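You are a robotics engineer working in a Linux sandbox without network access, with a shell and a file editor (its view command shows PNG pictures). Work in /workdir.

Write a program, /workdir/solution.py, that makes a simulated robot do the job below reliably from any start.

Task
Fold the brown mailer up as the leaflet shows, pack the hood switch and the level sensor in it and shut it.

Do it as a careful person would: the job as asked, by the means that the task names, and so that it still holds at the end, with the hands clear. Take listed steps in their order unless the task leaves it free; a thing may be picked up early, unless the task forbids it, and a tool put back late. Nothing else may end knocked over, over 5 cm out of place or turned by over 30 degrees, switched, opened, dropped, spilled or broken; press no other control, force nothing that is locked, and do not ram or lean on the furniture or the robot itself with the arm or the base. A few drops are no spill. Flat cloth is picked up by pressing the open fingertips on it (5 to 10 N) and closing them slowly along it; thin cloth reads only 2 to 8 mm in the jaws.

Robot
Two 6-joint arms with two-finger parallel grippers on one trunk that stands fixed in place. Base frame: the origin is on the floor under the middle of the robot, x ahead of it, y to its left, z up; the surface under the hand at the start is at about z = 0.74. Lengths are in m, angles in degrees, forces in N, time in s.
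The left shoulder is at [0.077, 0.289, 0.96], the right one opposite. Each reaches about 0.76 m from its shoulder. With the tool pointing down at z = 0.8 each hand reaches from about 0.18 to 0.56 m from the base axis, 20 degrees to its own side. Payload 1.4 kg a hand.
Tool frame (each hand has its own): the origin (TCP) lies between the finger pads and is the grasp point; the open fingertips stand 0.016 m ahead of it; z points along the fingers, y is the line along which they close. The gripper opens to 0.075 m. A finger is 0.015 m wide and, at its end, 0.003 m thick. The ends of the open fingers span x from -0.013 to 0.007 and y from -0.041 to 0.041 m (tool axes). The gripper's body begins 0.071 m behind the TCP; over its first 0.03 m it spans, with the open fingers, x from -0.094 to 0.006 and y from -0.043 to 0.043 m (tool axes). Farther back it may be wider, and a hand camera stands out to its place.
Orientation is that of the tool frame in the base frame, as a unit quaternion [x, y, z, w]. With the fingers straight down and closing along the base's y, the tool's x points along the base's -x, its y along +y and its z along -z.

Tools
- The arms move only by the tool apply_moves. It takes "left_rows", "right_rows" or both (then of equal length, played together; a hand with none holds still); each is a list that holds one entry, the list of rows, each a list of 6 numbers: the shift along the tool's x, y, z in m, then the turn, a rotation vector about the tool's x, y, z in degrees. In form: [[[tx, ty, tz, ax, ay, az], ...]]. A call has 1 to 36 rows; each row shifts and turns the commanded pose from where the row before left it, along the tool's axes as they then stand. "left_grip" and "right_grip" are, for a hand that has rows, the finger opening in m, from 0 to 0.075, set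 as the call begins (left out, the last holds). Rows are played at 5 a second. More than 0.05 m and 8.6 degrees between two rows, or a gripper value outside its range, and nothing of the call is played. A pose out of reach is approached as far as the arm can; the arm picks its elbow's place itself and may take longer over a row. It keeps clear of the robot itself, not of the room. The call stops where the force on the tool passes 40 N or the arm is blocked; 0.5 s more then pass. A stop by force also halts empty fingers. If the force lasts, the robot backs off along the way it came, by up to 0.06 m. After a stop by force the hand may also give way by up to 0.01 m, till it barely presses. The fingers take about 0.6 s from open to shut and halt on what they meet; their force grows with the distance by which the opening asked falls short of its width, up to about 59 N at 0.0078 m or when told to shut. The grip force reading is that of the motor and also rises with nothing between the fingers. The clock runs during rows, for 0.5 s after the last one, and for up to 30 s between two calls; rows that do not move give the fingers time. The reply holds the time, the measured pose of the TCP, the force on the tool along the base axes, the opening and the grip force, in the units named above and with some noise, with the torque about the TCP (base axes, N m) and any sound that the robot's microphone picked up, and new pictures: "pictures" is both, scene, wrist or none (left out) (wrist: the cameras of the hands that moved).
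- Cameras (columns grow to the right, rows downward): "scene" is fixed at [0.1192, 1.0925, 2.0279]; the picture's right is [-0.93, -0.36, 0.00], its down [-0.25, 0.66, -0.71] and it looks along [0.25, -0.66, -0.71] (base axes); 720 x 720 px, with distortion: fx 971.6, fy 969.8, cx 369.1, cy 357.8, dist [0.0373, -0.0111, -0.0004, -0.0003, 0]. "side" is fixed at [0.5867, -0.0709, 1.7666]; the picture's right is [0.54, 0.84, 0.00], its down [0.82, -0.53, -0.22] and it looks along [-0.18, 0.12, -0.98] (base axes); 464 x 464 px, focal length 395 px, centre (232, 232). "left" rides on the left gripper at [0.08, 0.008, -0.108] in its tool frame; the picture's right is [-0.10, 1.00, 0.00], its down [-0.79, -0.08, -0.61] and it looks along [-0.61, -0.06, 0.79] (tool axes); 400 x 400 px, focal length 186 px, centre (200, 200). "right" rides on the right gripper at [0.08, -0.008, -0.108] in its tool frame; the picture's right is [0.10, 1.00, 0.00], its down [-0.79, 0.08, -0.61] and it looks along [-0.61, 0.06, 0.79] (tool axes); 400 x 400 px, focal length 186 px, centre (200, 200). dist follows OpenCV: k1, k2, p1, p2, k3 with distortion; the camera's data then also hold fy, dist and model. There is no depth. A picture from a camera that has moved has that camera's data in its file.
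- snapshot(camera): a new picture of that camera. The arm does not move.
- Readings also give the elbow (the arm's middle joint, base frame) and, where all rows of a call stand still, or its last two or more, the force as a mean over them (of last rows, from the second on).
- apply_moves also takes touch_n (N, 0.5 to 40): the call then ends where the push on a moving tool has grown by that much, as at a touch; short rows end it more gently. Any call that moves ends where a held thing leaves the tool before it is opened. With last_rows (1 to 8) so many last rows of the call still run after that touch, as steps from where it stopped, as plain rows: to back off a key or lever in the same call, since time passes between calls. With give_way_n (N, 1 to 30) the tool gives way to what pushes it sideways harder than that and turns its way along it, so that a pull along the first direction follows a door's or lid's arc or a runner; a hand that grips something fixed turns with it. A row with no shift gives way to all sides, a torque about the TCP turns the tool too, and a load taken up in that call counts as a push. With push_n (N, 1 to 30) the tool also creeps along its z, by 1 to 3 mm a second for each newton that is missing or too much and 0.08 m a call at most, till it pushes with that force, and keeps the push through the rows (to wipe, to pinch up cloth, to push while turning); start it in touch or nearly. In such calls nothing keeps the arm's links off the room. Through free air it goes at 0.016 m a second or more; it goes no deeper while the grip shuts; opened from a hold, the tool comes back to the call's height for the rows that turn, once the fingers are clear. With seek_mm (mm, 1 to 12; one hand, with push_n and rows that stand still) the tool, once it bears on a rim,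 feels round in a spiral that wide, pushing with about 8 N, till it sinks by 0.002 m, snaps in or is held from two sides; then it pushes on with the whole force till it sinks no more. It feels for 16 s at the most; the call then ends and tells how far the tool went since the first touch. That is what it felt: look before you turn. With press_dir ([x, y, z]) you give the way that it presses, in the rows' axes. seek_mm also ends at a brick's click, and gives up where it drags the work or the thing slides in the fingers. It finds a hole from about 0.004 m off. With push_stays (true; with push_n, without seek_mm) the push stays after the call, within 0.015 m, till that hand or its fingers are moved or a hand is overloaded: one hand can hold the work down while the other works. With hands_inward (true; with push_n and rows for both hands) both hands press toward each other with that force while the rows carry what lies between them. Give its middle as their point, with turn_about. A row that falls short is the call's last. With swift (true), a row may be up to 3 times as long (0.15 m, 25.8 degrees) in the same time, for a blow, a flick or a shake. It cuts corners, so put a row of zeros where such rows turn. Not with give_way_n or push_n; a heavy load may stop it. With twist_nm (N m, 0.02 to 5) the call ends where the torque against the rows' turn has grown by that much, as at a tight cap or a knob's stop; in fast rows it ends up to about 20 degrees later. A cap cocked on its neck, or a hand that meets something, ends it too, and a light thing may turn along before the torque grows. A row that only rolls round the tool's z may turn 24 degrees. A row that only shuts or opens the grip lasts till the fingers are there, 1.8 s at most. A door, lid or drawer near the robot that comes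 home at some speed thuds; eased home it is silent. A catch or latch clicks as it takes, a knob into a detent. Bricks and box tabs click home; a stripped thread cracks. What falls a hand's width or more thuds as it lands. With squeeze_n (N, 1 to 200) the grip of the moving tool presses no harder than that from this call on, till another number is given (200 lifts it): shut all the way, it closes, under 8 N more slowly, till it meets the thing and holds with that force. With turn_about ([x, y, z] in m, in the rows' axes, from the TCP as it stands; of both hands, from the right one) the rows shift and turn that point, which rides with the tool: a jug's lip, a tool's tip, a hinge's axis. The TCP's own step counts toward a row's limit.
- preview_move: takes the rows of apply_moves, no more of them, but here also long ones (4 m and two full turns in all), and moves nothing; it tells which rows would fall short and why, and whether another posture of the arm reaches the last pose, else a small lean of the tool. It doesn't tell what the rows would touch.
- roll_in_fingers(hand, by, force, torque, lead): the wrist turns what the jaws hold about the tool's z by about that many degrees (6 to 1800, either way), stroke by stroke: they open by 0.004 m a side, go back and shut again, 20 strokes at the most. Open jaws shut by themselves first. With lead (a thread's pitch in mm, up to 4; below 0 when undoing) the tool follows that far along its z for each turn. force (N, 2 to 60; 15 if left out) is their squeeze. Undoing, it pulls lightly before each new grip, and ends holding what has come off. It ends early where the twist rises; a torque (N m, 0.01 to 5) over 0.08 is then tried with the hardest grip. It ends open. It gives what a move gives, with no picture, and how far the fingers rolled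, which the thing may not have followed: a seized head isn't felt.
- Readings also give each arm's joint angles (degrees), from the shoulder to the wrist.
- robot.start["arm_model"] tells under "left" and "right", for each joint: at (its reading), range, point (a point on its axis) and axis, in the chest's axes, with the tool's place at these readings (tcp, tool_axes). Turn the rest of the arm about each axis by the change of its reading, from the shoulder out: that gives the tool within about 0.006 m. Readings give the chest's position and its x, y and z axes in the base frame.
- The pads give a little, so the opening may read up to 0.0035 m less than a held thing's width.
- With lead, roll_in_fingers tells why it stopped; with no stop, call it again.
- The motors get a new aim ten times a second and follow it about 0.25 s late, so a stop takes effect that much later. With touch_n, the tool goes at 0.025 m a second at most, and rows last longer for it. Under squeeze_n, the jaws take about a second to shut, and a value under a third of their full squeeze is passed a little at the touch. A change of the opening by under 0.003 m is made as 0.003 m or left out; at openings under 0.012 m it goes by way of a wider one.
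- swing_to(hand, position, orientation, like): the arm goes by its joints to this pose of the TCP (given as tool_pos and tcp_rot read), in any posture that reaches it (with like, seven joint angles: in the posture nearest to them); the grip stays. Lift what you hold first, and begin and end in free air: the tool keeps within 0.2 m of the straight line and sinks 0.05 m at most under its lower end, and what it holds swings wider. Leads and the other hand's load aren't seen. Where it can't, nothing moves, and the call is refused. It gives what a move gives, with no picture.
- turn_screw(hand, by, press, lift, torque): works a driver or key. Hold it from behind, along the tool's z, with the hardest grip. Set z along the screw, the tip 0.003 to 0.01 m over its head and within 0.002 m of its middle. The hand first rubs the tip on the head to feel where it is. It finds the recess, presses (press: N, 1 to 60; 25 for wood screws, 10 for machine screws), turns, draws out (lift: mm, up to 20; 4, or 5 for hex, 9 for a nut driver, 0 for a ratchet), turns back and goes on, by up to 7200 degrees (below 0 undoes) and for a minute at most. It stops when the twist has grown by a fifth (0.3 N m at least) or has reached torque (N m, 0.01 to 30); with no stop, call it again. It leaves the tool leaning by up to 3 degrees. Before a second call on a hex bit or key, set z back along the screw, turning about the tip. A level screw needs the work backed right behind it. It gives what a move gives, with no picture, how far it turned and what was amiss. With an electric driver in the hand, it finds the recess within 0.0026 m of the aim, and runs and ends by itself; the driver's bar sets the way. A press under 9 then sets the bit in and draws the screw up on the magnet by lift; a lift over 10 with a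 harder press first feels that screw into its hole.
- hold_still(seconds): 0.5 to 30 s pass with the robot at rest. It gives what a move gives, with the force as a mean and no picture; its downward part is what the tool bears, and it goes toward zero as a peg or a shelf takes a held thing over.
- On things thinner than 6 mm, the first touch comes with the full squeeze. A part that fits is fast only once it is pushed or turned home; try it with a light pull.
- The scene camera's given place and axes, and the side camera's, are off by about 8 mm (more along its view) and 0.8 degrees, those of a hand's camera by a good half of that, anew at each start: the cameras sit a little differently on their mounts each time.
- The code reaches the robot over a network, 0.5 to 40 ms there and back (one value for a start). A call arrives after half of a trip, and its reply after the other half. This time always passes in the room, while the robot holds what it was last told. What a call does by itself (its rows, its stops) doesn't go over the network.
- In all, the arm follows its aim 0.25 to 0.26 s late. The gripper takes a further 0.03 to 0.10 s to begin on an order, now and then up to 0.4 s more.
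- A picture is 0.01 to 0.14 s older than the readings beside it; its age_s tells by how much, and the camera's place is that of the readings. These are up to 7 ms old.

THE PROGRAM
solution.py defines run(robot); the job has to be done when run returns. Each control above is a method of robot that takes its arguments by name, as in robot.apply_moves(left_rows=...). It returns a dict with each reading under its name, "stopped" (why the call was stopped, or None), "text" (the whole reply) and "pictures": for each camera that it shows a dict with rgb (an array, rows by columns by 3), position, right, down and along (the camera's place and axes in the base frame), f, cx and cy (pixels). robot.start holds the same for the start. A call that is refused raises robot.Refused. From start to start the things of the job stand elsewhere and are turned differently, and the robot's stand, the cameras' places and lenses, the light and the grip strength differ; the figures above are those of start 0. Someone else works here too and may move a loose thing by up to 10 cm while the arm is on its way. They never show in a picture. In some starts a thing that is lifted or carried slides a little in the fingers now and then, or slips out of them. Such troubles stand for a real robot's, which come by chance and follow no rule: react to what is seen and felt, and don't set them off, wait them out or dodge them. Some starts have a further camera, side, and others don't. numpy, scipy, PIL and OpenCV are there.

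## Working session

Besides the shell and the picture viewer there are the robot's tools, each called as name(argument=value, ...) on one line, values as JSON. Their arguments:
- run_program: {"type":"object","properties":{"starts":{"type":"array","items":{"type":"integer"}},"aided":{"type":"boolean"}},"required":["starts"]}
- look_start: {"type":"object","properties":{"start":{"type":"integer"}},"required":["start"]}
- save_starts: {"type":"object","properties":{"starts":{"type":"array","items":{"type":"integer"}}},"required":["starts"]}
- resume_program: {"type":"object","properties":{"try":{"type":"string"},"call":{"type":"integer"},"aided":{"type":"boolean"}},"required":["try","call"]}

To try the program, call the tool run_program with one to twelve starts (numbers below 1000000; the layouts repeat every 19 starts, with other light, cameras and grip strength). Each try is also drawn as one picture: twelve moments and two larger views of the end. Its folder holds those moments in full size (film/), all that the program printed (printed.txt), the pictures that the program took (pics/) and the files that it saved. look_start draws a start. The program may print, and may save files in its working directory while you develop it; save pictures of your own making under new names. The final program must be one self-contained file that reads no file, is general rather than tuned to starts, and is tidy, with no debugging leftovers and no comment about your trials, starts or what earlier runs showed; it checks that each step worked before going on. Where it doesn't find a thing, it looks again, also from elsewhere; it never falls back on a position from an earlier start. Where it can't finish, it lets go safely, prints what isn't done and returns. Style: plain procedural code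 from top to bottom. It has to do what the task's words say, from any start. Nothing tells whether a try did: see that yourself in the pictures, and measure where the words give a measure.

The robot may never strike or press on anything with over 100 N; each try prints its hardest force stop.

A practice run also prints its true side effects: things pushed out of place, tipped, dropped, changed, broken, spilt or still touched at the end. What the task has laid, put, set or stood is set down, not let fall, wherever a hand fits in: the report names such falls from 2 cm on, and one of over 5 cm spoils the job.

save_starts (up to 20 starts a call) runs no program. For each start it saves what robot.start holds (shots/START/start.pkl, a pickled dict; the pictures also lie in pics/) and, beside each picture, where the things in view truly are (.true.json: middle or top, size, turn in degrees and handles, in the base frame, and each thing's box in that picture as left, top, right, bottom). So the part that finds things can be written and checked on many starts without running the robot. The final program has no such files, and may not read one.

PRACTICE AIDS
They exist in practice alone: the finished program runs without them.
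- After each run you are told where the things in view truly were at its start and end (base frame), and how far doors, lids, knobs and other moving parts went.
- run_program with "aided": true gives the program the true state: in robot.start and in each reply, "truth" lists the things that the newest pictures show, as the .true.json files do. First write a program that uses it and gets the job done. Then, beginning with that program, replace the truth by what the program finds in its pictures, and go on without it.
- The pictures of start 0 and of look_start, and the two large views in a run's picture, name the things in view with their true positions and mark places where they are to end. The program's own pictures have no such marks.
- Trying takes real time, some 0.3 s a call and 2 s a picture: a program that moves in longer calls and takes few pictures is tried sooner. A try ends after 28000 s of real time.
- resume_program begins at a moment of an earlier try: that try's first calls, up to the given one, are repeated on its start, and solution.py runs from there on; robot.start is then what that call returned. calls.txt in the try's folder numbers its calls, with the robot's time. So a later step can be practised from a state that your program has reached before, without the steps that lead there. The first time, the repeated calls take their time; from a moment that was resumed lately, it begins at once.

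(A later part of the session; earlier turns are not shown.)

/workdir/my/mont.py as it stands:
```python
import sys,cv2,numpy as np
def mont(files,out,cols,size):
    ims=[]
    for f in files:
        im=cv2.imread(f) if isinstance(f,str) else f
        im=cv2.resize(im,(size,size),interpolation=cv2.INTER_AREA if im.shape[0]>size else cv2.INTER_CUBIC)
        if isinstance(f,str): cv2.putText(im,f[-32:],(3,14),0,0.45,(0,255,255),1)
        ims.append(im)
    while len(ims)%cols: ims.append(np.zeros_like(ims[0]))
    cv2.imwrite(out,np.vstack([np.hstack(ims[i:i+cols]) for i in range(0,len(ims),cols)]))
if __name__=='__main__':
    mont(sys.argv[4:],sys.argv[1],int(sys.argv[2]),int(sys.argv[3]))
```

```bash
cd /workdir; cat my/ops.py; cat my/calib.py my/blank.py my/cam.py
```

```text
from design import *
END=np.array([.003,0,.016])
def lean(*parts):
    """Direction of a tool that leans from upright toward these (direction, degrees)."""
    return unit(-Z-sum(np.asarray(d,float)*np.tan(np.radians(a)) for d,a in parts))
def load(G,F=(0,0,0),tip=END,M=(0,0,0)): return wrench(S.M@G,F,tip,M)
def local(h): return inv(S.M)@tool(h)
def stiffness(h,tip):
    T,J,_=chain(h,joints(h));Jp=J[:3]+np.cross(J[3:].T,T[:3,:3]@tip).T;R=S.M[:3,:3]
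    return R.T@np.linalg.inv(Jp/STIFF@Jp.T)@R
def miss(h,G,tip): return tf(G,tip)-tf(local(h),tip)
def press(h,G,w,force,tip=END,high=.03):
    go(**{h:S.M@sh(Z*high)@G,h+'_grip':w},step=.04,turn=8,squeeze_n=200,rest=0)
    go(**{h:S.M@sh(Z*.003)@G},step=.012)
    go(**{h:[load(sh(-Z*.001)@G,-2*Z,tip),load(sh(-Z*.001)@G,-force*Z,tip)]},step=.002)
def rise(h,high=.06,way=Z):
    G=local(h);go(**{h:[load(G),S.M@sh(np.asarray(way)*high)@G]},step=.03)
def park(h): go(**{h:PARK[h]},step=.045,turn=8,rest=0)
def look(h=None):
    if S.dry: return
    snap(h or 'scene');sync();print(angles())
def drag(target,force=8,gain=1.1):
    start=S.M;e=gap(target,start);end=pose(start[:3,3]+gain*e[:3],rv(gain*e[3:])@start[:3,:3])
    u=np.clip((.33-(start[0,3]+end[0,3])/2)/start[0,0],-.075,.075);u=np.sign(u)*.075 if abs(u)>.035 else 0
    R={h:rz(-60*SIDE[h])@ry(-15)@DOWN for h in HANDS};tip=np.array([.005,0,.016])
    def spot(h,M,dz=0): return pose(tf(M,[u,.1*SIDE[h],.0028+dz])-R[h]@tip,R[h])
    def bear(h,M,F): return spot(h,M,-.001),np.r_[F,np.cross(R[h]@tip,F)]
    go(**{h:spot(h,start,.04) for h in HANDS},left_grip=0,right_grip=0,step=.04,turn=8,rest=0,squeeze_n=200)
    go(**{h:spot(h,start,.003) for h in HANDS},step=.012)
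    go(**{h:[bear(h,start,-2*Z),bear(h,start,-force*Z)] for h in HANDS},step=.002)
    far={h:(spot(h,end)-spot(h,start))[:3,3] for h in HANDS};n=int(max(map(np.linalg.norm,far.values()))/.006)+1
    way={h:[] for h in HANDS}
    for A,B in zip([start]+between(start,end,n),between(start,end,n)):
        for h in HANDS:
            d=(spot(h,B)-spot(h,A))[:3,3];way[h].append(bear(h,B,.4*force*d/max(np.linalg.norm(d),.001)-force*Z))
    go(**way,step=.05)
    go(**{h:[tool(h),sh(Z*.05)@tool(h)] for h in HANDS},step=.03)
    if S.dry: S.M=target
def bite(h,name,side,edge,cam,t=12,top=26,force=16,squeeze=10,c=.010,M=.1):
    """One fingertip holds the parent panel down while the other lifts the flap's edge."""
    parent,d,r=PANELS[name];k=np.cross(d,Z);a0=S.A.get(name,0)
    w=min(.075,c+(edge-r)*cs(a0)[0]+.005);p=d*(r-c)+np.asarray(side)+Z*.002
    G=grasp(p+d*w/2,lean((cam,t)),d,cam,(.004,0,.016));tip=tf(inv(G),p)
    T=lambda a: about(p,k*np.radians(a))@G
    press(h,T(-2),w,force,tip,.03+(edge-r)*cs(a0)[1]);print('pressed',tips(h))
    grip(h,0.03,n=7,squeeze_n=squeeze);print(state(h),tips(h))
    for b in np.linspace(0,top,5)[1:].reshape(2,2):
        go(**{h:[load(T(a),-force*Z,tip,k*M*min(1,a/25)) for a in b]},turn=8,rest=0);print(tips(h),state(h),angles().split(',t')[-1])
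    let_go(h,S.r[h+'_gripper_width']+.012)
    go(**{h:[S.M@sh(Z*.012+d*.004)@T(top),S.M@sh(Z*.06)@T(top/2)]});sync();print(angles())
def follow(h,path,tip,limit=8,gain=.6,rounds=2,tol=.004):
    """path: (G, force); pushes harder wherever the tip falls behind."""
    extra=np.zeros(3)
    for G,F in path:
        for _ in range(rounds):
            go(**{h:load(G,F+extra,tip)},step=.012,turn=5)
            e=miss(h,G,tip);extra+=gain*stiffness(h,tip)@e;extra*=min(1,limit/max(np.linalg.norm(extra),1e-9))
            if not S.dry: print((e*1000).round(0),extra.round(1),angles().split(',t')[-1])
            if np.linalg.norm(e)<tol: break
    return extra
def held(p,az,back,left,tip=END):
    """Tool with its tip at p, leaning toward the front wall and to the left, camera toward az (0 lid, 90 left)."""
    z=lean((-X,back),(Y,left));c=np.r_[cs(az),0];return grasp(p,z,np.cross(z,c),c,tip)
def search(score,lo,hi,n=250,seed=0):
    r=np.random.default_rng(seed);lo=np.array(lo,float);hi=np.array(hi,float);best=None
    for i in range(n):
        x=r.uniform(lo,hi) if i<n//3 else np.clip(best[1]+r.normal(size=len(lo))*(hi-lo)*.15*(1.05-i/n)*r.integers(0,2,len(lo)),lo,hi)
        m=np.array(score(x));v=-np.log(np.exp(-m/3).sum())*3
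        if best is None or v>best[0]: best=(v,x,m)
    print('best',best[1].round(0),best[2].round(0));return best[1]
def margins(h,M,G,w,A,skip=()):
    m,q=room(h,M@G,w);P=hand_points(w);P=P[P[:,2]<-.02]
    return [m[0],tf(G,P)[:,2].min()*1000,m[2]-10,clear(G,w,A,skip)[0]]
def sweep(h,name,point,R,tip,angles,w,k=.0105,limit=12,rounds=2):
    r=abs(np.dot(point,PANELS[name][1]))-PANELS[name][2];a0=S.A.get(name,0);path=[]
    for a in angles:
        B=panel(name,dict(S.A,**{name:a}));path.append((pose(tf(B,point)-R@tip,R),B[:3,2]*k/r*np.clip(a-a0,0,.45*a+5)))
    follow(h,path,tip,limit,rounds=rounds)
def ease(h,name,point,R,tip,angles):
    """Back along the arc, the push fading."""
    f=S.goal[h][1];way=[]
    for i,a in enumerate(angles):
        B=panel(name,dict(S.A,**{name:a}));way.append(load(pose(tf(B,point)-R@tip,R),B[:3,2]*np.linalg.norm(f[:3])*max(0,1-(i+1)/(len(angles)-1)),tip))
    go(**{h:way},step=.006)
def lever(h,name,side,edge,cam,t,top,force=18,squeeze=10):
    """As bite, for a flap whose edge already stands clear of the table."""
    parent,d,r=PANELS[name];k=np.cross(d,Z);a0=S.A[name];c=.070-(edge-r)*cs(a0)[0];p=d*(r-c)+np.asarray(side)+Z*.002
    G=grasp(p+d*.0375,lean((cam,t)),d,cam,(.005,0,.016));tip=tf(inv(G),p)
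    T=lambda a: about(p,k*np.radians(a))@G
    press(h,T(1),.075,force,tip,.02+(edge-r)*cs(a0)[1])
    grip(h,0.0,n=6,squeeze_n=squeeze);print(state(h),tips(h))
    for a in np.linspace(0,top,5)[1:]:
        w=S.r[h+'_gripper_width'];g=sh(T(a)[:3,:3]@tip*[0,1,0]*0)
        near=np.r_[tip[0],np.sign(tip[1])*max(w,.045)/2,tip[2]];B=T(a);B[:3,3]+=p-tf(B,near)
        go(**{h:load(B,-force*Z,near,k*.35*min(1,a/20))},turn=6,rest=2);print(tips(h),state(h),angles().split(',t')[-1])
    let_go(h,.075)
    B=local(h);go(**{h:[S.M@sh(-B[:3,2]*.03+d*.01)@B,S.M@sh(Z*.07)@T(top/2)]});sync();print(angles())
def crease(h,name,point,t,cam,start,tops,squeeze=35,N=6,k=.0105,back=.045):
    """Pinches a panel and turns it about its hinge."""
    parent,d,r=PANELS[name];G=grasp(np.r_[point,MID],-d-np.asarray(cam)*np.tan(np.radians(t)),Z,cam)
    T=lambda a,s=0: panel(name,dict(S.A,**{name:a}))@G@sh(-Z*s);ax=axis(name,S.A);a0=S.A.get(name,0)
    hinge=tf(panel(parent,S.A),d*r+(np.r_[point,0]-d*(np.r_[point,0]@d)));tip=tf(inv(T(0)),hinge)
    mid=lambda a: sh(tf(T(a0),END)-tf(T(a),END))@T(a)
    go(**{h:S.M@mid(start)@sh(-Z*back),h+'_grip':.03},step=.035,turn=8,squeeze_n=200,rest=0)
    go(**{h:S.M@mid(start)},step=.012)
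    grip(h,0,n=7,squeeze_n=squeeze);print(state(h),felt(h),angles());a=start;M=0
    for b in tops:
        way=[];up=b>a
        for c in np.linspace(a,b,int(abs(b-a)/6)+2)[1:]:
            m=k*min(c-a0,.45*c+5) if up else M*(c-b)/(a-b)
            way.append(load(T(c),-N*Z*(1+m),tip,ax*m))
        go(**{h:way},turn=6);M=m;a=b
        print(b,'err',diff(tool(h),S.M@T(b)).round(0),'M%.2f'%M,state(h),angles().split(',t')[-1],S.truth['brown mailer']['tilt'])
    let_go(h,.03);print(angles())
    go(**{h:S.M@T(a,back)},step=.015);sync();print(angles())
from core import *
from blank import fitflat, tips_in_cam, tip_px
TIP=np.array([0.0063,0,0.0157])
def calibrate(M,views):
    """views: hand -> list of (q, picture, blank in camera)."""
    prior=np.r_[np.radians([1,1,1,2,2,2.5]),[.005]*3,np.radians([.5]*3)];prior=np.r_[prior,prior,.03,.03,.002,.1]
    x=np.zeros(28);M0=M.copy();mount0=dict(S.mount)
    tips={}
    for h in HANDS:
        t=[tips_in_cam(p,p['rgb'].mean(2),mount0[h][1,:3],0.0796) for q,p,T in views[h]]
        tips[h]=np.median([a for a,e in t if e<0.0025],0)
    def res(x):
        M=pose(M0[:3,3]+x[24:27],rz(np.degrees(x[27]))@M0[:3,:3]);out=[x/prior];E=[]
        for i,h in enumerate(HANDS):
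            y=x[12*i:12*i+12];X=mount0[h]@pose(y[6:9],rv(y[9:12]))
            for q,p,T in views[h]:
                e=gap(fk(h,q+y[:6]),M@inv(T)@inv(X));out.append(e/np.r_[[.0007]*3,[.003]*3]);E.append(e)
            out.append((tf(X,tips[h])-TIP)/0.0005)
        return np.concatenate(out),M,np.array(E)
    for it in range(4):
        r=res(x)[0];J=np.stack([(res(x+np.eye(28)[k]*1e-5)[0]-r)/1e-5 for k in range(28)],1)
        w=1/(1+(r/3)**2) if it>1 else np.ones(len(r))
        x=x-np.linalg.solve((J.T*w)@J,(J.T*w)@r)
    r,M,E=res(x)
    for i,h in enumerate(HANDS):
        y=x[12*i:12*i+12];S.off[h]=y[:6];S.mount[h]=mount0[h]@pose(y[6:9],rv(y[9:12]))
        print(h,'off',np.degrees(y[:6]).round(1),'cam',(y[6:9]*1000).round(1))
    print('calib rms',(E.std(0)*np.r_[[1000]*3,[57.3]*3]).round(2),'M',M[:3,3],np.degrees(logR(M[:3,:3]))[2])
    return M
PARK={h:pose([0.3,SIDE[h]*0.36,0.93],DOWN) for h in HANDS}
def setup(robot):
    begin(robot)
    m=S.truth['brown mailer'];M=pose([*m['centre'][:2],0.7428],rz(m['yaw']+90))
    for h in HANDS: swing(h,PARK[h])
    views={}
    for h in HANDS:
        s=SIDE[h];views[h]=[]
        for p,az,le,ro in(([-.02,.10,.13],80,15,0),([-.02,.12,.09],45,15,-20),([0,.04,.1],60,5,20),([-.04,.0,.12],20,10,0),([0.0,.08,.1],0,10,-25)):
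            T=pose(M[:3,3]+np.array(p)*[1,s,1],rz(-s*az)@ry(-le)@rx(s*ro)@DOWN)
            go(**{h:T},step=0.035,turn=7.5,rest=2);p=snap(h)
            B,k,e=fitflat(p,inv(p['T'])@M,(30,25,20,15,8,4,3,2,2))
            if k>100 and e<0.4: views[h].append((joints(h),p,B))
            else: print('bad view',k,e)
        go(**{h:PARK[h]},step=0.04,turn=8)
    S.M=calibrate(M,views);S.M[2,3]-=0.0028
    checkpoint('calibrated')
def at(p,R,tip=(0,0,0.016)):
    """Tool pose (base frame) with that tool point at p of the mailer frame."""
    return S.M@pose(np.asarray(p,float)-R@np.asarray(tip),R)
def where(h,tip=(0,0,0.016)): return (tf(inv(S.M)@tool(h),tip)*1000).round(1)

def push(p,R,tip,f):
    """Pose with a force (mailer frame) that acts at that tool point."""
    T=at(p,R,tip);F=S.M[:3,:3]@np.asarray(f,float)
    return T,np.r_[F,np.cross(T[:3,:3]@np.asarray(tip),F)]
def state(h): return 'w%.1f f%.1f'%(S.r[h+'_gripper_width']*1000,S.r[h+'_gripper_force'])
def frame(y,z): y=unit(y);z=unit(z);return np.c_[np.cross(y,z),y,z]
def cs(a): return np.cos(np.radians(a)),np.sin(np.radians(a))
def wrench(T,F=(0,0,0),tip=(0,0,0),M=(0,0,0)):
    F=S.M[:3,:3]@np.asarray(F,float)
    return T,np.r_[F,np.cross(T[:3,:3]@np.asarray(tip,float),F)+S.M[:3,:3]@np.asarray(M,float)]
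def true_M():
    m=S.truth['brown mailer'];return pose([*m['centre'][:2],S.M[2,3]],rz(m['yaw']+90))
def felt(h): return 'F%s M%s'%(np.round(S.r[h+'_contact_force'],1),np.round(S.r[h+'_moment'],2))
import sys; sys.path.insert(0,'/workdir/my')
from lib import *; from cam import *
from scipy.ndimage import map_coordinates
half=[(-93,0),(-94.5,5.5),(-98.5,9.5),(-104.2,11.3),(-104.2,85),(-102.3,85),(-101,105),(-86.5,130.3),(-56,130.3),(-52.3,127),(-52.3,85),(-50.3,85),(-50.3,144.5),(-46.2,144.5),(-43.5,204),(-9,204),(-8,207),(8,207),(9,204),(43.5,204),(46.2,144.5),(50.3,144.5),(50.3,85),(52.3,85),(52.3,127),(56,130.3),(86.5,130.3),(101,105),(102.3,85),(104.2,85),(107,78),(110.5,90),(118,101.5),(130,113),(147,123.5),(176,123.5),(191.5,78.3),(199.5,78),(199.5,73),(228,72.7),(238,69.7),(245,62.5),(247.7,52),(247.7,0)]
OUT=np.array(half+[(u,-v) for u,v in half[-2:0:-1]])/1000
def camT(p): return pose(p['position'],Rot.from_matrix(np.c_[p['right'],p['down'],p['along']]).as_matrix())
def pix(p,X):
    x=X[...,0]/X[...,2];y=X[...,1]/X[...,2]
    if p.get('dist') is not None:
        k1,k2,p1,p2,k3=p['dist']; r=x*x+y*y; s=1+k1*r+k2*r*r+k3*r**3
        x,y=x*s+2*p1*x*y+p2*(r+2*x*x), y*s+p1*(r+2*y*y)+2*p2*x*y
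    return np.stack([p['f']*x+p['cx']-.5,p.get('fy',p['f'])*y+p['cy']-.5],-1)
def tf(T,P): return P@T[:3,:3].T+T[:3,3]
def loadpic(f):
    p=json.load(open(f.replace('.png','.json')));p['rgb']=cv2.imread(f)[...,::-1].copy();return p
def brown(rgb):
    f=cv2.GaussianBlur(rgb.astype(np.float32),(0,0),0.6)+6
    return np.log(f[...,0]/f[...,1])+0.5*np.log(f[...,1]/f[...,2]),f.mean(2)
def samples(poly,ds=0.004):
    P=[];N=[]
    for a,b in zip(poly,np.roll(poly,-1,0)):
        L=np.linalg.norm(b-a)
        if L<0.008 or (abs(abs(a[0])-.051)<.002 and abs(abs(b[0])-.051)<.002 and 0): continue
        for t in np.linspace(0.002,L-0.002,max(1,int(L/ds))):
            p=a+(b-a)*t/L
            if abs(abs(p[0])-.051)<.002 and abs(p[1])<.131: continue
            P.append(p);N.append([-(b-a)[1]/L,(b-a)[0]/L])
    return np.array(P),np.array(N)
def fitflat(p,T,ranges=(25,15,8,4,3,2),th=0.0028):
    # T: blank in camera ; blank z=0 top face
    B,I=brown(p['rgb']);P,N=samples(OUT);h,w=I.shape
    for R in ranges:
        c=inv(T)[:3,3]
        z=np.where(((c[:2]-P)*N).sum(1)>0,-th,0)
        X=tf(T,np.c_[P,z]);q=pix(p,X);t=pix(p,tf(T,np.c_[P+np.c_[N[:,1],-N[:,0]]*1e-3,z]))-q;t/=np.linalg.norm(t,axis=1)[:,None]
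        n=np.c_[-t[:,1],t[:,0]];n*=np.sign(((pix(p,tf(T,np.c_[P+N*1e-3,z]))-q)*n).sum(1))[:,None]
        s=np.arange(-R-2,R+2.1,0.5);Q=q[:,None]+s[None,:,None]*n[:,None]
        b=map_coordinates(B,[Q[...,1],Q[...,0]],order=1,cval=np.nan);i=map_coordinates(I,[Q[...,1],Q[...,0]],order=1,cval=np.nan)
        if R>4: g=(b[:,:-8]-b[:,8:]);g[(i[:,8:]<70)]=0;thr=0.12
        else: g=(i[:,6:-2]-i[:,2:-6])/i[:,8:]*(i[:,8:]>70);thr=0.08
        g=np.nan_to_num(g);k=g.argmax(1);ar=np.arange(len(k));ok=(g.max(1)>thr)&(X[:,2]>0.02)&(k>0)&(k<g.shape[1]-1)
        k=np.clip(k,1,g.shape[1]-2);a_,b_,c_=g[ar,k-1],g[ar,k],g[ar,k+1]
        d=s[4:-4][k]+0.25*(a_-c_)/np.minimum(a_-2*b_+c_,-1e-9)
        Jm=np.stack([((pix(p,X+e*1e-5)-q)*n).sum(1)/1e-5 for e in np.eye(3)],1);Jm=np.c_[Jm,np.cross(X-T[:3,3],Jm)]
        x=np.zeros(6)
        for it in range(8):
            wt=ok/(1+((d-Jm@x)/(R/5))**2)
            x=np.linalg.solve((Jm.T*wt)@Jm+np.diag([1e3]*3+[1e2]*3)*R,(Jm.T*wt)@d)
        T=pose(T[:3,3]+x[:3],rv(x[3:])@T[:3,:3])
    res=(d-Jm@x)[ok]
    return T,ok.sum(),np.median(abs(res))
def Tblank(m): return pose([m['centre'][0],m['centre'][1],0.7428],rz(m['yaw']+90))
def rectify(p,T,res=0.0002,ur=(-.115,.26),vr=(-.215,.215)):
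    us=np.arange(ur[1],ur[0],-res); vs=np.arange(vr[1],vr[0],-res)
    P=np.stack([us[:,None]+0*vs,0*us[:,None]+vs,0*us[:,None]*vs],-1)
    q=pix(p,tf(T,P)).astype(np.float32)
    return cv2.remap(p['rgb'],q[...,0],q[...,1],cv2.INTER_CUBIC)
def tip_px(grey,side):
    # apex of the dark finger on that side of the picture
    x0=125 if side<0 else 225;K=4
    g=cv2.resize(grey[140:215,x0:x0+55].astype(np.float32),None,fx=K,fy=K,interpolation=cv2.INTER_CUBIC)
    dark=np.percentile(g,3);bright=np.median(g[:60])
    m=(g<(dark+bright)/2).astype(np.uint8)
    n,lab,st,_=cv2.connectedComponentsWithStats(m);k=1+np.argmax(st[1:,4]*(st[1:,1]+st[1:,3]==m.shape[0]))
    ys,xs=np.nonzero(lab==k);y0=ys.min();sel=ys<y0+5*K
    return np.array([x0+(xs[sel].mean()+.5)/K-.5,140+(ys[sel].mean()+.5)/K-.5-3]),bright/max(dark,1)
def ray(p,q): return np.array([(q[0]+.5-p['cx'])/p['f'],(q[1]+.5-p['cy'])/p['f'],1])
def tips_in_cam(p,grey,ydir,sep):
    a,b=[ray(p,tip_px(grey,s)[0]) for s in(-1,1)]
    t=np.linalg.lstsq(np.c_[-a,b],ydir*sep,rcond=None)[0]
    return (a*t[0]+b*t[1])/2,np.linalg.norm(b*t[1]-a*t[0]-ydir*sep)
import numpy as np, cv2, pickle, json, glob
def proj(p,P):
    P=np.asarray(P,float); d=P-np.asarray(p['position'])
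    z=d@np.asarray(p['along']); x=d@np.asarray(p['right'])/z; y=d@np.asarray(p['down'])/z
    if 'dist' in p and p['dist'] is not None:
        k1,k2,p1,p2,k3=p['dist']; r=x*x+y*y; s=1+k1*r+k2*r*r+k3*r**3
        x,y=x*s+2*p1*x*y+p2*(r+2*x*x), y*s+p1*(r+2*y*y)+2*p2*x*y
    return np.stack([p['f']*x+p['cx'],p.get('fy',p['f'])*y+p['cy']],-1)
def truth(s):
    T={}
    for f in glob.glob(f'/workdir/shots/{s}/pics/*.true.json'):
        for t in json.load(open(f))['things']: T[t['name']]=t
    return T
def start(s): return pickle.load(open(f'/workdir/shots/{s}/start.pkl','rb'))
def rect(p,c,yaw,ur,vr,res,z=0.743):
    # u: to lid, v: left ; picture up = u, picture left = v
    a=np.radians(yaw+90); U=np.array([np.cos(a),np.sin(a),0]); V=np.array([-np.sin(a),np.cos(a),0])
    us=np.arange(ur[1],ur[0],-res); vs=np.arange(vr[1],vr[0],-res)
    P=np.array([c[0],c[1],z])+us[:,None,None]*U+vs[None,:,None]*V
    q=proj(p,P).astype(np.float32)
    return cv2.remap(p['rgb'],q[...,0]-.5,q[...,1]-.5,cv2.INTER_CUBIC)
```

```bash
cd /workdir; cat my/box.py; sed -n 1,200p my/core.py | grep -n "def "
```

```text
from calib import *
X,Y,Z=np.eye(3)
MID=0.0014
PANELS={'front':('base',-X,.049),'back':('base',X,.049),'lid':('back',X,.1042),'tuck':('lid',X,.198)}
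for h,s in SIDE.items():
    PANELS.update({h+' front ear':('front',s*Y,.085),h+' back ear':('back',s*Y,.085),h+' wing':('lid',s*Y,.077),
      h+' outer':('base',s*Y,.0882),h+' top':(h+' outer',s*Y,.1432),h+' inner':(h+' top',s*Y,.1502)})
TRUE={'front':'front wall','back':'back wall','lid':'lid','tuck':'tuck flap'}
for h in HANDS: TRUE.update({h+' front ear':h+' front ear',h+' back ear':h+' back ear',h+' wing':h+' lid wing',h+' outer':h+' outer wall',h+' top':h+' wall top',h+' inner':h+' inner wall'})
def panel(name,A):
    if name=='base': return np.eye(4)
    parent,d,r=PANELS[name];R=rv(np.cross(d,Z)*np.radians(A.get(name,0)));p=d*r+Z*MID
    return panel(parent,A)@pose(p-R@p,R)
def axis(name,A): return panel(name,A)[:3,:3]@np.cross(PANELS[name][1],Z)
def grasp(p,z,y,cam,tip=(0,0,.016)):
    R=frame(y,z)
    if R[:,0]@cam<0: R=R@rz(180)
    return pose(np.asarray(p,float)-R@np.asarray(tip),R)
def true_A(): return {k:S.truth[v]['now'] for k,v in TRUE.items() if v in S.truth}
def tips(h):
    w=S.r[h+'_gripper_width'];return '%s %s'%(where(h,(.004,-w/2,.016)),where(h,(.004,w/2,.016)))
def dry(run,M=None):
    S.dry=True;S.log=[]
    try: run(None)
    except Stuck as e: print('STUCK',e)
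    for h in HANDS:
        Q=np.array([q for k,q,T in S.log if k==h])
        if len(Q): L=S.arm[h]['lim'];print(h,'margins',np.degrees(np.minimum(Q-L[:,0],L[:,1]-Q).min(0)).round(),'shelf',round(min(shelf(T,w) for k,T,w in S.cmds if k==h)*1000))

CENTRE={'base':(0,0),'front':(-76.3,0),'back':(76.7,0),'lid':(151.4,0),'tuck':(222.8,0)}
for h,s in SIDE.items(): CENTRE.update({h+' front ear':(-75,106.1*s),h+' back ear':(75,106.1*s),h+' outer':(0,116*s),h+' top':(0,146.8*s),h+' inner':(0,176.8*s),h+' wing':(151.8,96.6*s)})
def truth_pose(truth=None):
    truth=truth or S.truth;n=max(t['n'] for t in truth.values());A={k:truth[v]['now'] for k,v in TRUE.items() if v in truth};P=[];Q=[]
    for k,v in dict(TRUE,base='brown mailer').items():
        if v in truth and truth[v]['n']==n: P.append(tf(panel(k,A),np.r_[CENTRE[k],1.4]/1000)[:2]);Q.append(truth[v]['centre'][:2])
    P=np.array(P);Q=np.array(Q);p=P-P.mean(0);q=Q-Q.mean(0)
    a=np.degrees(np.arctan2((p[:,0]*q[:,1]-p[:,1]*q[:,0]).sum(),(p*q).sum()))
    return pose([*(Q.mean(0)-rz(a)[:2,:2]@P.mean(0)),.74],rz(a)),A
def sync():
    """Dev: take the mailer's state from the truth."""
    if S.dry: return
    T,A=truth_pose()
    if not hasattr(S,'bias'): S.bias=S.M@inv(T)
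    S.M=S.bias@T;S.A=A
def about(p,w): R=rv(w);return pose(p-R@p,R)
def sh(v): return pose(np.asarray(v,float))
def straddle(h,name,side,edge,tilt,cam,lean,press=18,squeeze=12,c=.010,M=.2):
    parent,d,r=PANELS[name];k=np.cross(d,Z);a0=S.A.get(name,0)
    w=min(.075,c+(edge-r)*cs(a0)[0]+.005);p=d*(r-c)+np.asarray(side)+Z*.002
    G=grasp(p+d*w/2,-Z+np.asarray(tilt),d,cam,(.004,0,.016));tip=tf(inv(G),p)
    T=lambda a,dz=0: S.M@sh(Z*dz)@about(p,k*np.radians(a))@G
    go(**{h:T(-2,.03+(edge-r)*cs(a0)[1]),h+'_grip':w},step=.035,turn=8)
    go(**{h:T(-2,.003)},step=.01)
    go(**{h:[wrench(T(-2,-.001),-2*Z,tip),wrench(T(-2,-.001),-press*Z,tip)]},step=.002);print('pressed',tips(h))
    grip(h,0.03,n=7,squeeze_n=squeeze);print(state(h),tips(h))
    for b in np.linspace(0,lean,9)[1:].reshape(4,2):
        go(**{h:[wrench(T(a),-press*Z,tip,k*M*min(1,a/25)) for a in b]},turn=8,rest=0);print(tips(h),state(h),angles().split(',t')[-1])
    snap(h)
    w=min(.075,S.r[h+'_gripper_width']+.008)
    grip(h,w,n=4,squeeze_n=200)
    go(**{h:[T(lean),S.M@sh((Z*cs(lean)[0]-d*cs(lean)[1])*.01)@inv(S.M)@T(lean),T(lean/2,.06)]});sync();print(angles())
    snap(h)
def fold(h,name,G,a0,a1,opening=.02,squeeze=25,M=.2,N=3,back=.05):
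    T=lambda a,s=0: S.M@panel(name,dict(S.A,**{name:a}))@G@sh(-Z*s)
    k=axis(name,S.A)
    go(**{h:T(a0,back),h+'_grip':opening},step=.035,turn=8)
    go(**{h:T(a0)},step=.012);print('at',where(h),angles());snap(h)
    grip(h,0.0,n=7,squeeze_n=squeeze);print(state(h),felt(h),angles())
    for a in a1:
        go(**{h:[wrench(T(b),-N*Z,(0,0,.016),k*M) for b in np.linspace(a0,a,int(abs(a-a0)/6)+2)[1:]]},turn=6);a0=a
        print(a,'err',diff(tool(h),T(a)).round(1),state(h),felt(h),angles())
    snap(h);snap('scene')
    return T
def nip(h,name,side,edge,cam,lean,t=0,press=8,squeeze=18,M=.3,steps=4,roll=-1.5):
    parent,d,r=PANELS[name];k=np.cross(d,Z);r+=.0033;c=.004
    w=c+edge-r+.004;p=d*(r-c)+np.asarray(side)+Z*.002
    G=grasp(p+d*w/2,-Z-unit(cam)*np.tan(np.radians(t)),d,cam,(.002,0,.016));tip=tf(inv(G),p)
    T=lambda a,dz=0: S.M@sh(Z*dz)@about(p,k*np.radians(a))@G
    go(**{h:T(roll,.03),h+'_grip':w},step=.035,turn=8,squeeze_n=200)
    go(**{h:T(roll,.003)},step=.01)
    go(**{h:[wrench(T(roll,-.001),-2*Z,tip),wrench(T(roll,-.001),-press*Z,tip)]},step=.002);print('pressed',tips(h))
    grip(h,0.03,n=7,squeeze_n=squeeze);print(state(h),tips(h))
    if not S.dry: w=S.r[h+'_gripper_width']
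    p=p+d*(c+edge-r+.004-w)/2*[1,1,0];tip=tf(inv(G),p)
    for b in np.linspace(0,lean,2*steps+1)[1:].reshape(steps,2):
        go(**{h:[wrench(T(a),-press*Z,tip,k*M*min(1,a/25)) for a in b]},turn=8,rest=0);print(tips(h),state(h),felt(h),angles().split(',t')[-1])
    snap(h)
    grip(h,w+.01,n=4,squeeze_n=200)
    n=Z*cs(lean)[0]-d*cs(lean)[1]
    go(**{h:[T(lean),S.M@sh(n*.015)@inv(S.M)@T(lean),S.M@sh(-d*.03)@inv(S.M)@T(lean/2,.05)]});sync();print(angles())
    snap(h)
def wedge(d): return np.interp(d,[0,.048,.059,.066,.1],[-.003,-.047,-.066,-.09,-.094])
def thick(d): return np.interp(d,[0,.012,.042,.06],[.003,.004,.012,.027])
def hand_points(w):
    P=[]
    for s in(-1,1):
        for d in(.012,.03,.048,.066,.087):
            for x in(.006,wedge(d),wedge(d)/2):
                for y in(0,thick(d)): P.append([x,s*(w/2+y),.016-d])
    P+=[[x,y,z] for x in(-.094,-.044,.006) for y in(-.045,0,.045) for z in(-.071,-.088)]
    P+=[[x,y,z] for x in(.065,.1) for y in(-.022,.022) for z in(-.128,-.095)]+[[.035,0,-.125]]
    P+=[[-.044+.034*cs(a)[0],.034*cs(a)[1],z] for a in range(0,360,45) for z in(-.14,-.18,-.22)]
    return np.array(P)
def room(h,T,w,q=None):
    """Joint margin (degrees), clearance over the table and from the shelf (mm)."""
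    q,e=ik(h,T,q);L=S.arm[h]['lim'];m=np.degrees(np.minimum(q-L[:,0],L[:,1]-q)).min() if e<5e-4 else -1000*e
    P=tf(T,hand_points(w));shelf=np.maximum(P[:,0]-.165,np.maximum(P[:,2]-.86,.79-P[:,2])).min()
    return np.array([m,(P[:,2].min()-.74)*1000,shelf*1000]),q
def along(h,poses,w):
    q=None;out=[]
    for T in poses: m,q=room(h,T,w,q);out.append(m)
    return np.min(out,0)
def shelf(T,w):
    P=tf(T,hand_points(w));return np.maximum(P[:,0]-.165,np.maximum(P[:,2]-.86,.79-P[:,2])).min()
13:def pose(p=(0,0,0),R=None):
17:def inv(T):
19:def rv(v): return cv2.Rodrigues(np.asarray(v,float))[0]
20:def logR(R): return Rot.from_matrix(R).as_rotvec()
21:def rx(a): return rv([np.radians(a),0,0])
22:def ry(a): return rv([0,np.radians(a),0])
23:def rz(a): return rv([0,0,np.radians(a)])
24:def tf(T,P): return np.asarray(P)@T[:3,:3].T+T[:3,3]
25:def unit(v): return np.asarray(v,float)/np.linalg.norm(v)
26:def gap(A,B): return np.r_[A[:3,3]-B[:3,3],logR(A[:3,:3]@B[:3,:3].T)]
27:def diff(A,B): return gap(A,B)*np.r_[[1000]*3,[57.3]*3]
28:def between(A,B,n):
31:def read_pose(r,h): return pose(r[h+'_tool_pos'],Rot.from_quat(r[h+'_tcp_rot']).as_matrix())
32:def read_arm(start,h):
38:def chain(h,q):
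45:def fk(h,q): return chain(h,q)[0]
47:def ik(h,T,q=None):
57:def band(h,q):
63:def take(r):
71:def keep():
75:def joints(h): return S.read[h]+S.off[h]+S.slack[h]
76:def tool(h): return fk(h,joints(h))
77:def begin(robot):
83:def swing(h,T):
85:def to_row(A,B):
87:def play(P,**kw):
122:def aims(h,way,step,turn):
140:def go(left=None,right=None,step=0.025,turn=6,rest=1,**kw):
143:def grip(h,w,n=3,**kw): return play({h:[S.cmd[h]]*n},**{h+'_grip':w},**kw)
144:def let_go(h,w,n=3):
149:def cam_pose(p): return pose(p['position'],Rot.from_matrix(np.c_[p['right'],p['down'],p['along']]).as_matrix())
150:def snap(c):
157:def checkpoint(name=''):
159:def restore(robot,f):
162:def angles():
```

```bash
cd /workdir; sed -n 60,86p my/core.py; sed -n 148,164p my/core.py; cat my/design.py | head -60; cat solution.py; cat shots/0/pics/*scene.true.json | head -c 1800; ls shots shots/0/pics
```

```text
    g2=0.9*lev(1,ps[2])+0.8*lev(1,ps[3])+1.2*lev(1,m);g3=0.8*lev(2,ps[3])+1.2*lev(2,m)
    w=[0.44,0.5+1.25*abs(g2),0.6+1.0*abs(g3),1.15+4*abs(lev(3,m)),1.03+4*abs(lev(4,m)),0.95]
    return np.radians(w),np.radians([0,-0.1-0.15*g2,-0.18,0,0,0])
def take(r):
    S.n+=1;S.r=r;S.clicks=getattr(S,'clicks',0)+('click' in str(r.get('heard')))
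    for h in HANDS:
        q=ik(h,read_pose(r,h),np.radians(np.array(r[h+'_joint angles'])[JOINTS]))[0]
        S.read[h]=q;S.lag[h]=ik(h,S.cmd[h],q)[0]-q
        w,o=band(h,q);S.slack[h]=-PLAY*np.clip((S.lag[h]-o)/w,-1,1)
    if 'truth' in r: S.truth.update({t['name'].replace('brown mailer ',''):dict(t,n=S.n) for t in r['truth']})
    if S.n>0: keep()
def keep():
    import os;os.makedirs('st',exist_ok=True)
    d={k:v for k,v in vars(S).items() if k not in('robot','log','dry','cmds')};d['r']={k:v for k,v in S.r.items() if k not in('pictures','truth')}
    pickle.dump(d,open(f'st/{S.n}.pkl','wb'))
def joints(h): return S.read[h]+S.off[h]+S.slack[h]
def tool(h): return fk(h,joints(h))
def begin(robot):
    S.robot=robot;r=robot.start;S.n=-1;S.truth={}
    S.arm={h:read_arm(r,h) for h in HANDS};S.cmd={h:read_pose(r,h) for h in HANDS}
    S.off={h:np.zeros(6) for h in HANDS};S.read={};S.lag={};S.slack={};S.mount={};S.goal={}
    for h in HANDS: S.mount[h]=inv(read_pose(r,h))@cam_pose(r['pictures'][h])
    take(r)
def swing(h,T):
    r=S.robot.swing_to(hand=h,position=T[:3,3].tolist(),orientation=Rot.from_matrix(T[:3,:3]).as_quat().tolist());S.cmd[h]=T;take(r)
def to_row(A,B):
    D=inv(A)@B;return np.r_[D[:3,3],np.degrees(logR(D[:3,:3]))].tolist()
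    return play({h:P+[X]*n},**{h+'_grip':min(w,.075)},squeeze_n=200)
def cam_pose(p): return pose(p['position'],Rot.from_matrix(np.c_[p['right'],p['down'],p['along']]).as_matrix())
def snap(c):
    if S.dry: return
    r=S.robot.snapshot(camera=c);S.n+=1
    if 'truth' in r: S.truth.update({t['name'].replace('brown mailer ',''):dict(t,n=S.n) for t in r['truth']})
    p=dict(r['pictures'][c]);p['T']=tool(c)@S.mount[c] if c in HANDS else cam_pose(p)
    keep()
    return p
def checkpoint(name=''):
    pickle.dump({k:v for k,v in vars(S).items() if k!='robot'},open(f'state_{S.n}.pkl','wb'));print('CHECKPOINT',S.n,name,'t',S.r['time_s'])
def restore(robot,f):
    vars(S).update(pickle.load(open('/workdir/runs/'+f,'rb')));S.robot=robot
SHORT={'front wall':'F','back wall':'B','left front ear':'lfe','right front ear':'rfe','left back ear':'lbe','right back ear':'rbe','left outer wall':'lo','left wall top':'lt','left inner wall':'li','right outer wall':'ro','right wall top':'rt','right inner wall':'ri','lid':'lid','left lid wing':'lw','right lid wing':'rw','tuck flap':'tuck'}
def angles():
    m=S.truth.get('brown mailer',{});
    return '#%d M%s,%s,t%s '%(S.n,[round(x*1000) for x in m.get('centre',[])],m.get('yaw'),m.get('tilt'))+' '.join('%s=%.0f%s'%(s,S.truth[k]['now'],'' if S.truth[k]['n']>=S.n else '?') for k,s in SHORT.items() if k in S.truth and abs(S.truth[k]['now'])>0.4)
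"""Offline: clearances of the hand against the panels."""
from box import *
import cam as _cam
def mirror(P): return [(u,-v) for u,v in P[::-1]]
def whole(P): return P+mirror(P)
SHAPE={'base':whole([(-49,88),(49,88)]),
 'front':whole([(-93,0),(-94.5,5.5),(-98.5,9.5),(-104.2,11.3),(-104.2,85),(-49,85)]),
 'back':whole([(49,85),(104.2,85)]),'lid':whole([(104.2,77),(198,77)]),
 'tuck':whole([(198,73),(228,72.7),(238,69.7),(245,62.5),(247.7,52)])}
_S={' front ear':[(-102.3,85),(-101,105),(-86.5,130.3),(-56,130.3),(-52.3,127),(-52.3,85)],
 ' back ear':[(52.3,85),(52.3,127),(56,130.3),(86.5,130.3),(101,105),(102.3,85)],
 ' outer':[(-50.3,88.2),(-50.3,143.2),(50.3,143.2),(50.3,88.2)],' top':[(-46.2,143.2),(-46.2,150.2),(46.2,150.2),(46.2,143.2)],
 ' inner':[(-46,150.2),(-43.5,204),(-9,204),(-8,207),(8,207),(9,204),(43.5,204),(46,150.2)],
 ' wing':[(107,77),(110.5,90),(118,101.5),(130,113),(147,123.5),(176,123.5),(191.5,77)]}
for k,P in _S.items(): SHAPE['left'+k]=P;SHAPE['right'+k]=mirror(P)
def cloud(P):
    P=np.array(P,np.float32);out=[]
    for a,b in zip(P,np.roll(P,-1,0)): out+=list(np.linspace(a,b,int(np.linalg.norm(b-a)/4)+2))
    for u in np.arange(P[:,0].min(),P[:,0].max(),7):
        for v in np.arange(P[:,1].min(),P[:,1].max(),7):
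            if cv2.pointPolygonTest(P,(float(u),float(v)),False)>0: out.append((u,v))
    return np.c_[out,np.full(len(out),1.4)]/1000
CLOUD={k:cloud(P) for k,P in SHAPE.items()}
def hand_dist(P,w):
    x,y,z=P.T;d=.016-z;ay=abs(y)
    finger=np.max([w/2-ay,(ay-w/2-thick(d))*.93,x-.007,np.minimum((wedge(d)-x)*.72,np.maximum(.066-d,-.094-x)),-d,d-.09],0)
    body=np.max([ay-.045,x-.007,-.094-x,.085-d,d-.104],0)
    wrist=np.max([np.hypot(x+.044,y)-.032,.10-d,d-.26],0)
    camera=np.max([ay-.024,x-.1,.06-x,.108-d,d-.147],0)
    stick=np.max([ay-.015,x-.08,-x,.125-d,d-.15],0)
    return np.min([finger,body,wrist,camera,stick],0)
def clear(G,w,A,skip=()):
    out={k:hand_dist(tf(inv(G)@panel(k,A),C),w).min()*1000-1.4 for k,C in CLOUD.items() if k not in skip}
    k=min(out,key=out.get);return out[k],k
def hands_clear(G1,w1,G2,w2):
    P=hand_points(w1);P=np.vstack([P,(P[:,None]+P[None,::3]).reshape(-1,3)[::5]/2]);P=P[hand_dist(P,w1)<.002]
    return hand_dist(tf(inv(G2)@G1,P),w2).min()*1000
def arms():
    st=_cam.start(13);S.arm={h:read_arm(st,h) for h in HANDS}
def scan(h,path,xs,ys,yaws):
    """path: (G,w) in the mailer frame; prints joint margin (shelf clearance where it is small)."""
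    for x in xs:
        line='x%.2f'%x
        for y in ys:
            line+=' |y%+.2f'%y
            for a in yaws:
                M=pose([x,y,.74],rz(a));q=None;out=[]
                for G,w in path: m,q=room(h,M@G,w,q);out.append(m)
                m=np.min(out,0);line+=' %3.0f%s'%(max(m[0],-99),'s' if m[2]<3 else ' ')
        print(line)
def report(name,path):
    c=[clear(G,w,A,skip) for G,w,A,skip in path];low=min(tf(G,hand_points(w))[hand_points(w)[:,2]<0,2].min() for G,w,A,skip in path)
    print(name,'clear',' '.join('%.0f:%s'%(a,''.join(s[0] for s in k.split())) for a,k in c),'low %.0f'%(low*1000))
import sys; sys.path.insert(0,'/workdir/my')
from steps import *
def run(robot):
    resume(robot,'074_start13/st/390.pkl');h='left';o='right';S.hide='B lt li lfe lbe lo rfe rbe ro rt ri'.split();S.clicks=0
    hold_front(o);carry(o,front_grasp(o),pose([.415,0,.74],rz(0)));leave_front(o);see(o)
    hold_side(o);see(o)
    shut_lid(h);look(h);wait(5);look()
if __name__=='__main__':
    dry(run)
{"time_s": 0.0, "things": [{"name": "brown mailer", "centre": [0.441, -0.029, 0.741], "size": [0.176, 0.098, 0.003], "yaw": -88.0, "tilt": 0, "foot_top_z": [0.74, 0.743], "box": [386, 354, 459, 436]}, {"name": "hood switch", "centre": [0.491, 0.303, 0.748], "size": [0.057, 0.036, 0.016], "yaw": -63.0, "tilt": 0, "foot_top_z": [0.74, 0.756], "box": [321, 512, 344, 546]}, {"name": "brown mailer inside", "top": [0.445, -0.029, 0.743], "size": [0.132, 0.071], "yaw": -88.0}, {"name": "level sensor", "centre": [0.547, -0.329, 0.748], "size": [0.068, 0.048, 0.017], "yaw": -83.0, "tilt": 0, "foot_top_z": [0.74, 0.757], "box": [414, 266, 435, 286]}, {"name": "brown mailer left front ear", "centre": [0.363, 0.074, 0.741], "handles": [[0.366, 0.09, 0.741]], "moves": "turns", "axis": [1.0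, 0.03, 0.0], "pivot": [0.361, 0.053, 0.741], "now": -0.0, "shut_open": [90.0, 0.0], "box": [436, 435, 472, 460]}, {"name": "brown mailer right front ear", "centre": [0.37, -0.138, 0.741], "handles": [[0.374, -0.153, 0.741]], "moves": "turns", "axis": [-1.0, -0.03, 0.0], "pivot": [0.367, -0.117, 0.741], "now": -0.0, "shut_open": [90.0, 0.0], "box": [487, 356, 497, 374]}, {"name": "brown mailer left outer wall", "centre": [0.438, 0.087, 0.741], "moves": "turns", "axis": [1.0, 0.03, 0.0], "pivot": [0.438, 0.059, 0.741], "now": -0.0, "shut_open": [90.0, 0.0], "box": [376, 422, 441, 461]}, {"name": "brown mailer front wall", "centre": [0.365, -0.032, 0.741], "moves": "turns", "axis": [-0.03, 1.0, 0.0], "pivot": [0.392, -0.031, 0.741], "now": 0.0, "shut_open": [90.0, 0.0], "box": [441, 372, 496, 444]}, {"name": "brown mailer left wall top", "centre": [0.437, 0.118, 0.741], "moves": "turns", "axis": [1.0, 0.03, 0.0], "pivot": [0.437, 0.114, 0.741], "now": -0.0, "shut_open": [90.0, 0.0], "box": [377, 445,shots:
0
1
10
11
12
13
14
15
16
17
18
2
3
4
5
6
7
8
9

shots/0/pics:
000_left.json
000_left.png
000_left.true.json
000_right.json
000_right.png
000_right.true.json
000_scene.json
000_scene.png
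000_scene.true.json
000_side.json
000_side.png
000_side.true.json
```

```bash
cd /workdir; python my/mont.py my/a.png 5 360 $(for i in $(seq 0 18); do ls shots/$i/pics/*scene.png; done)
```

```text
(no output)
```

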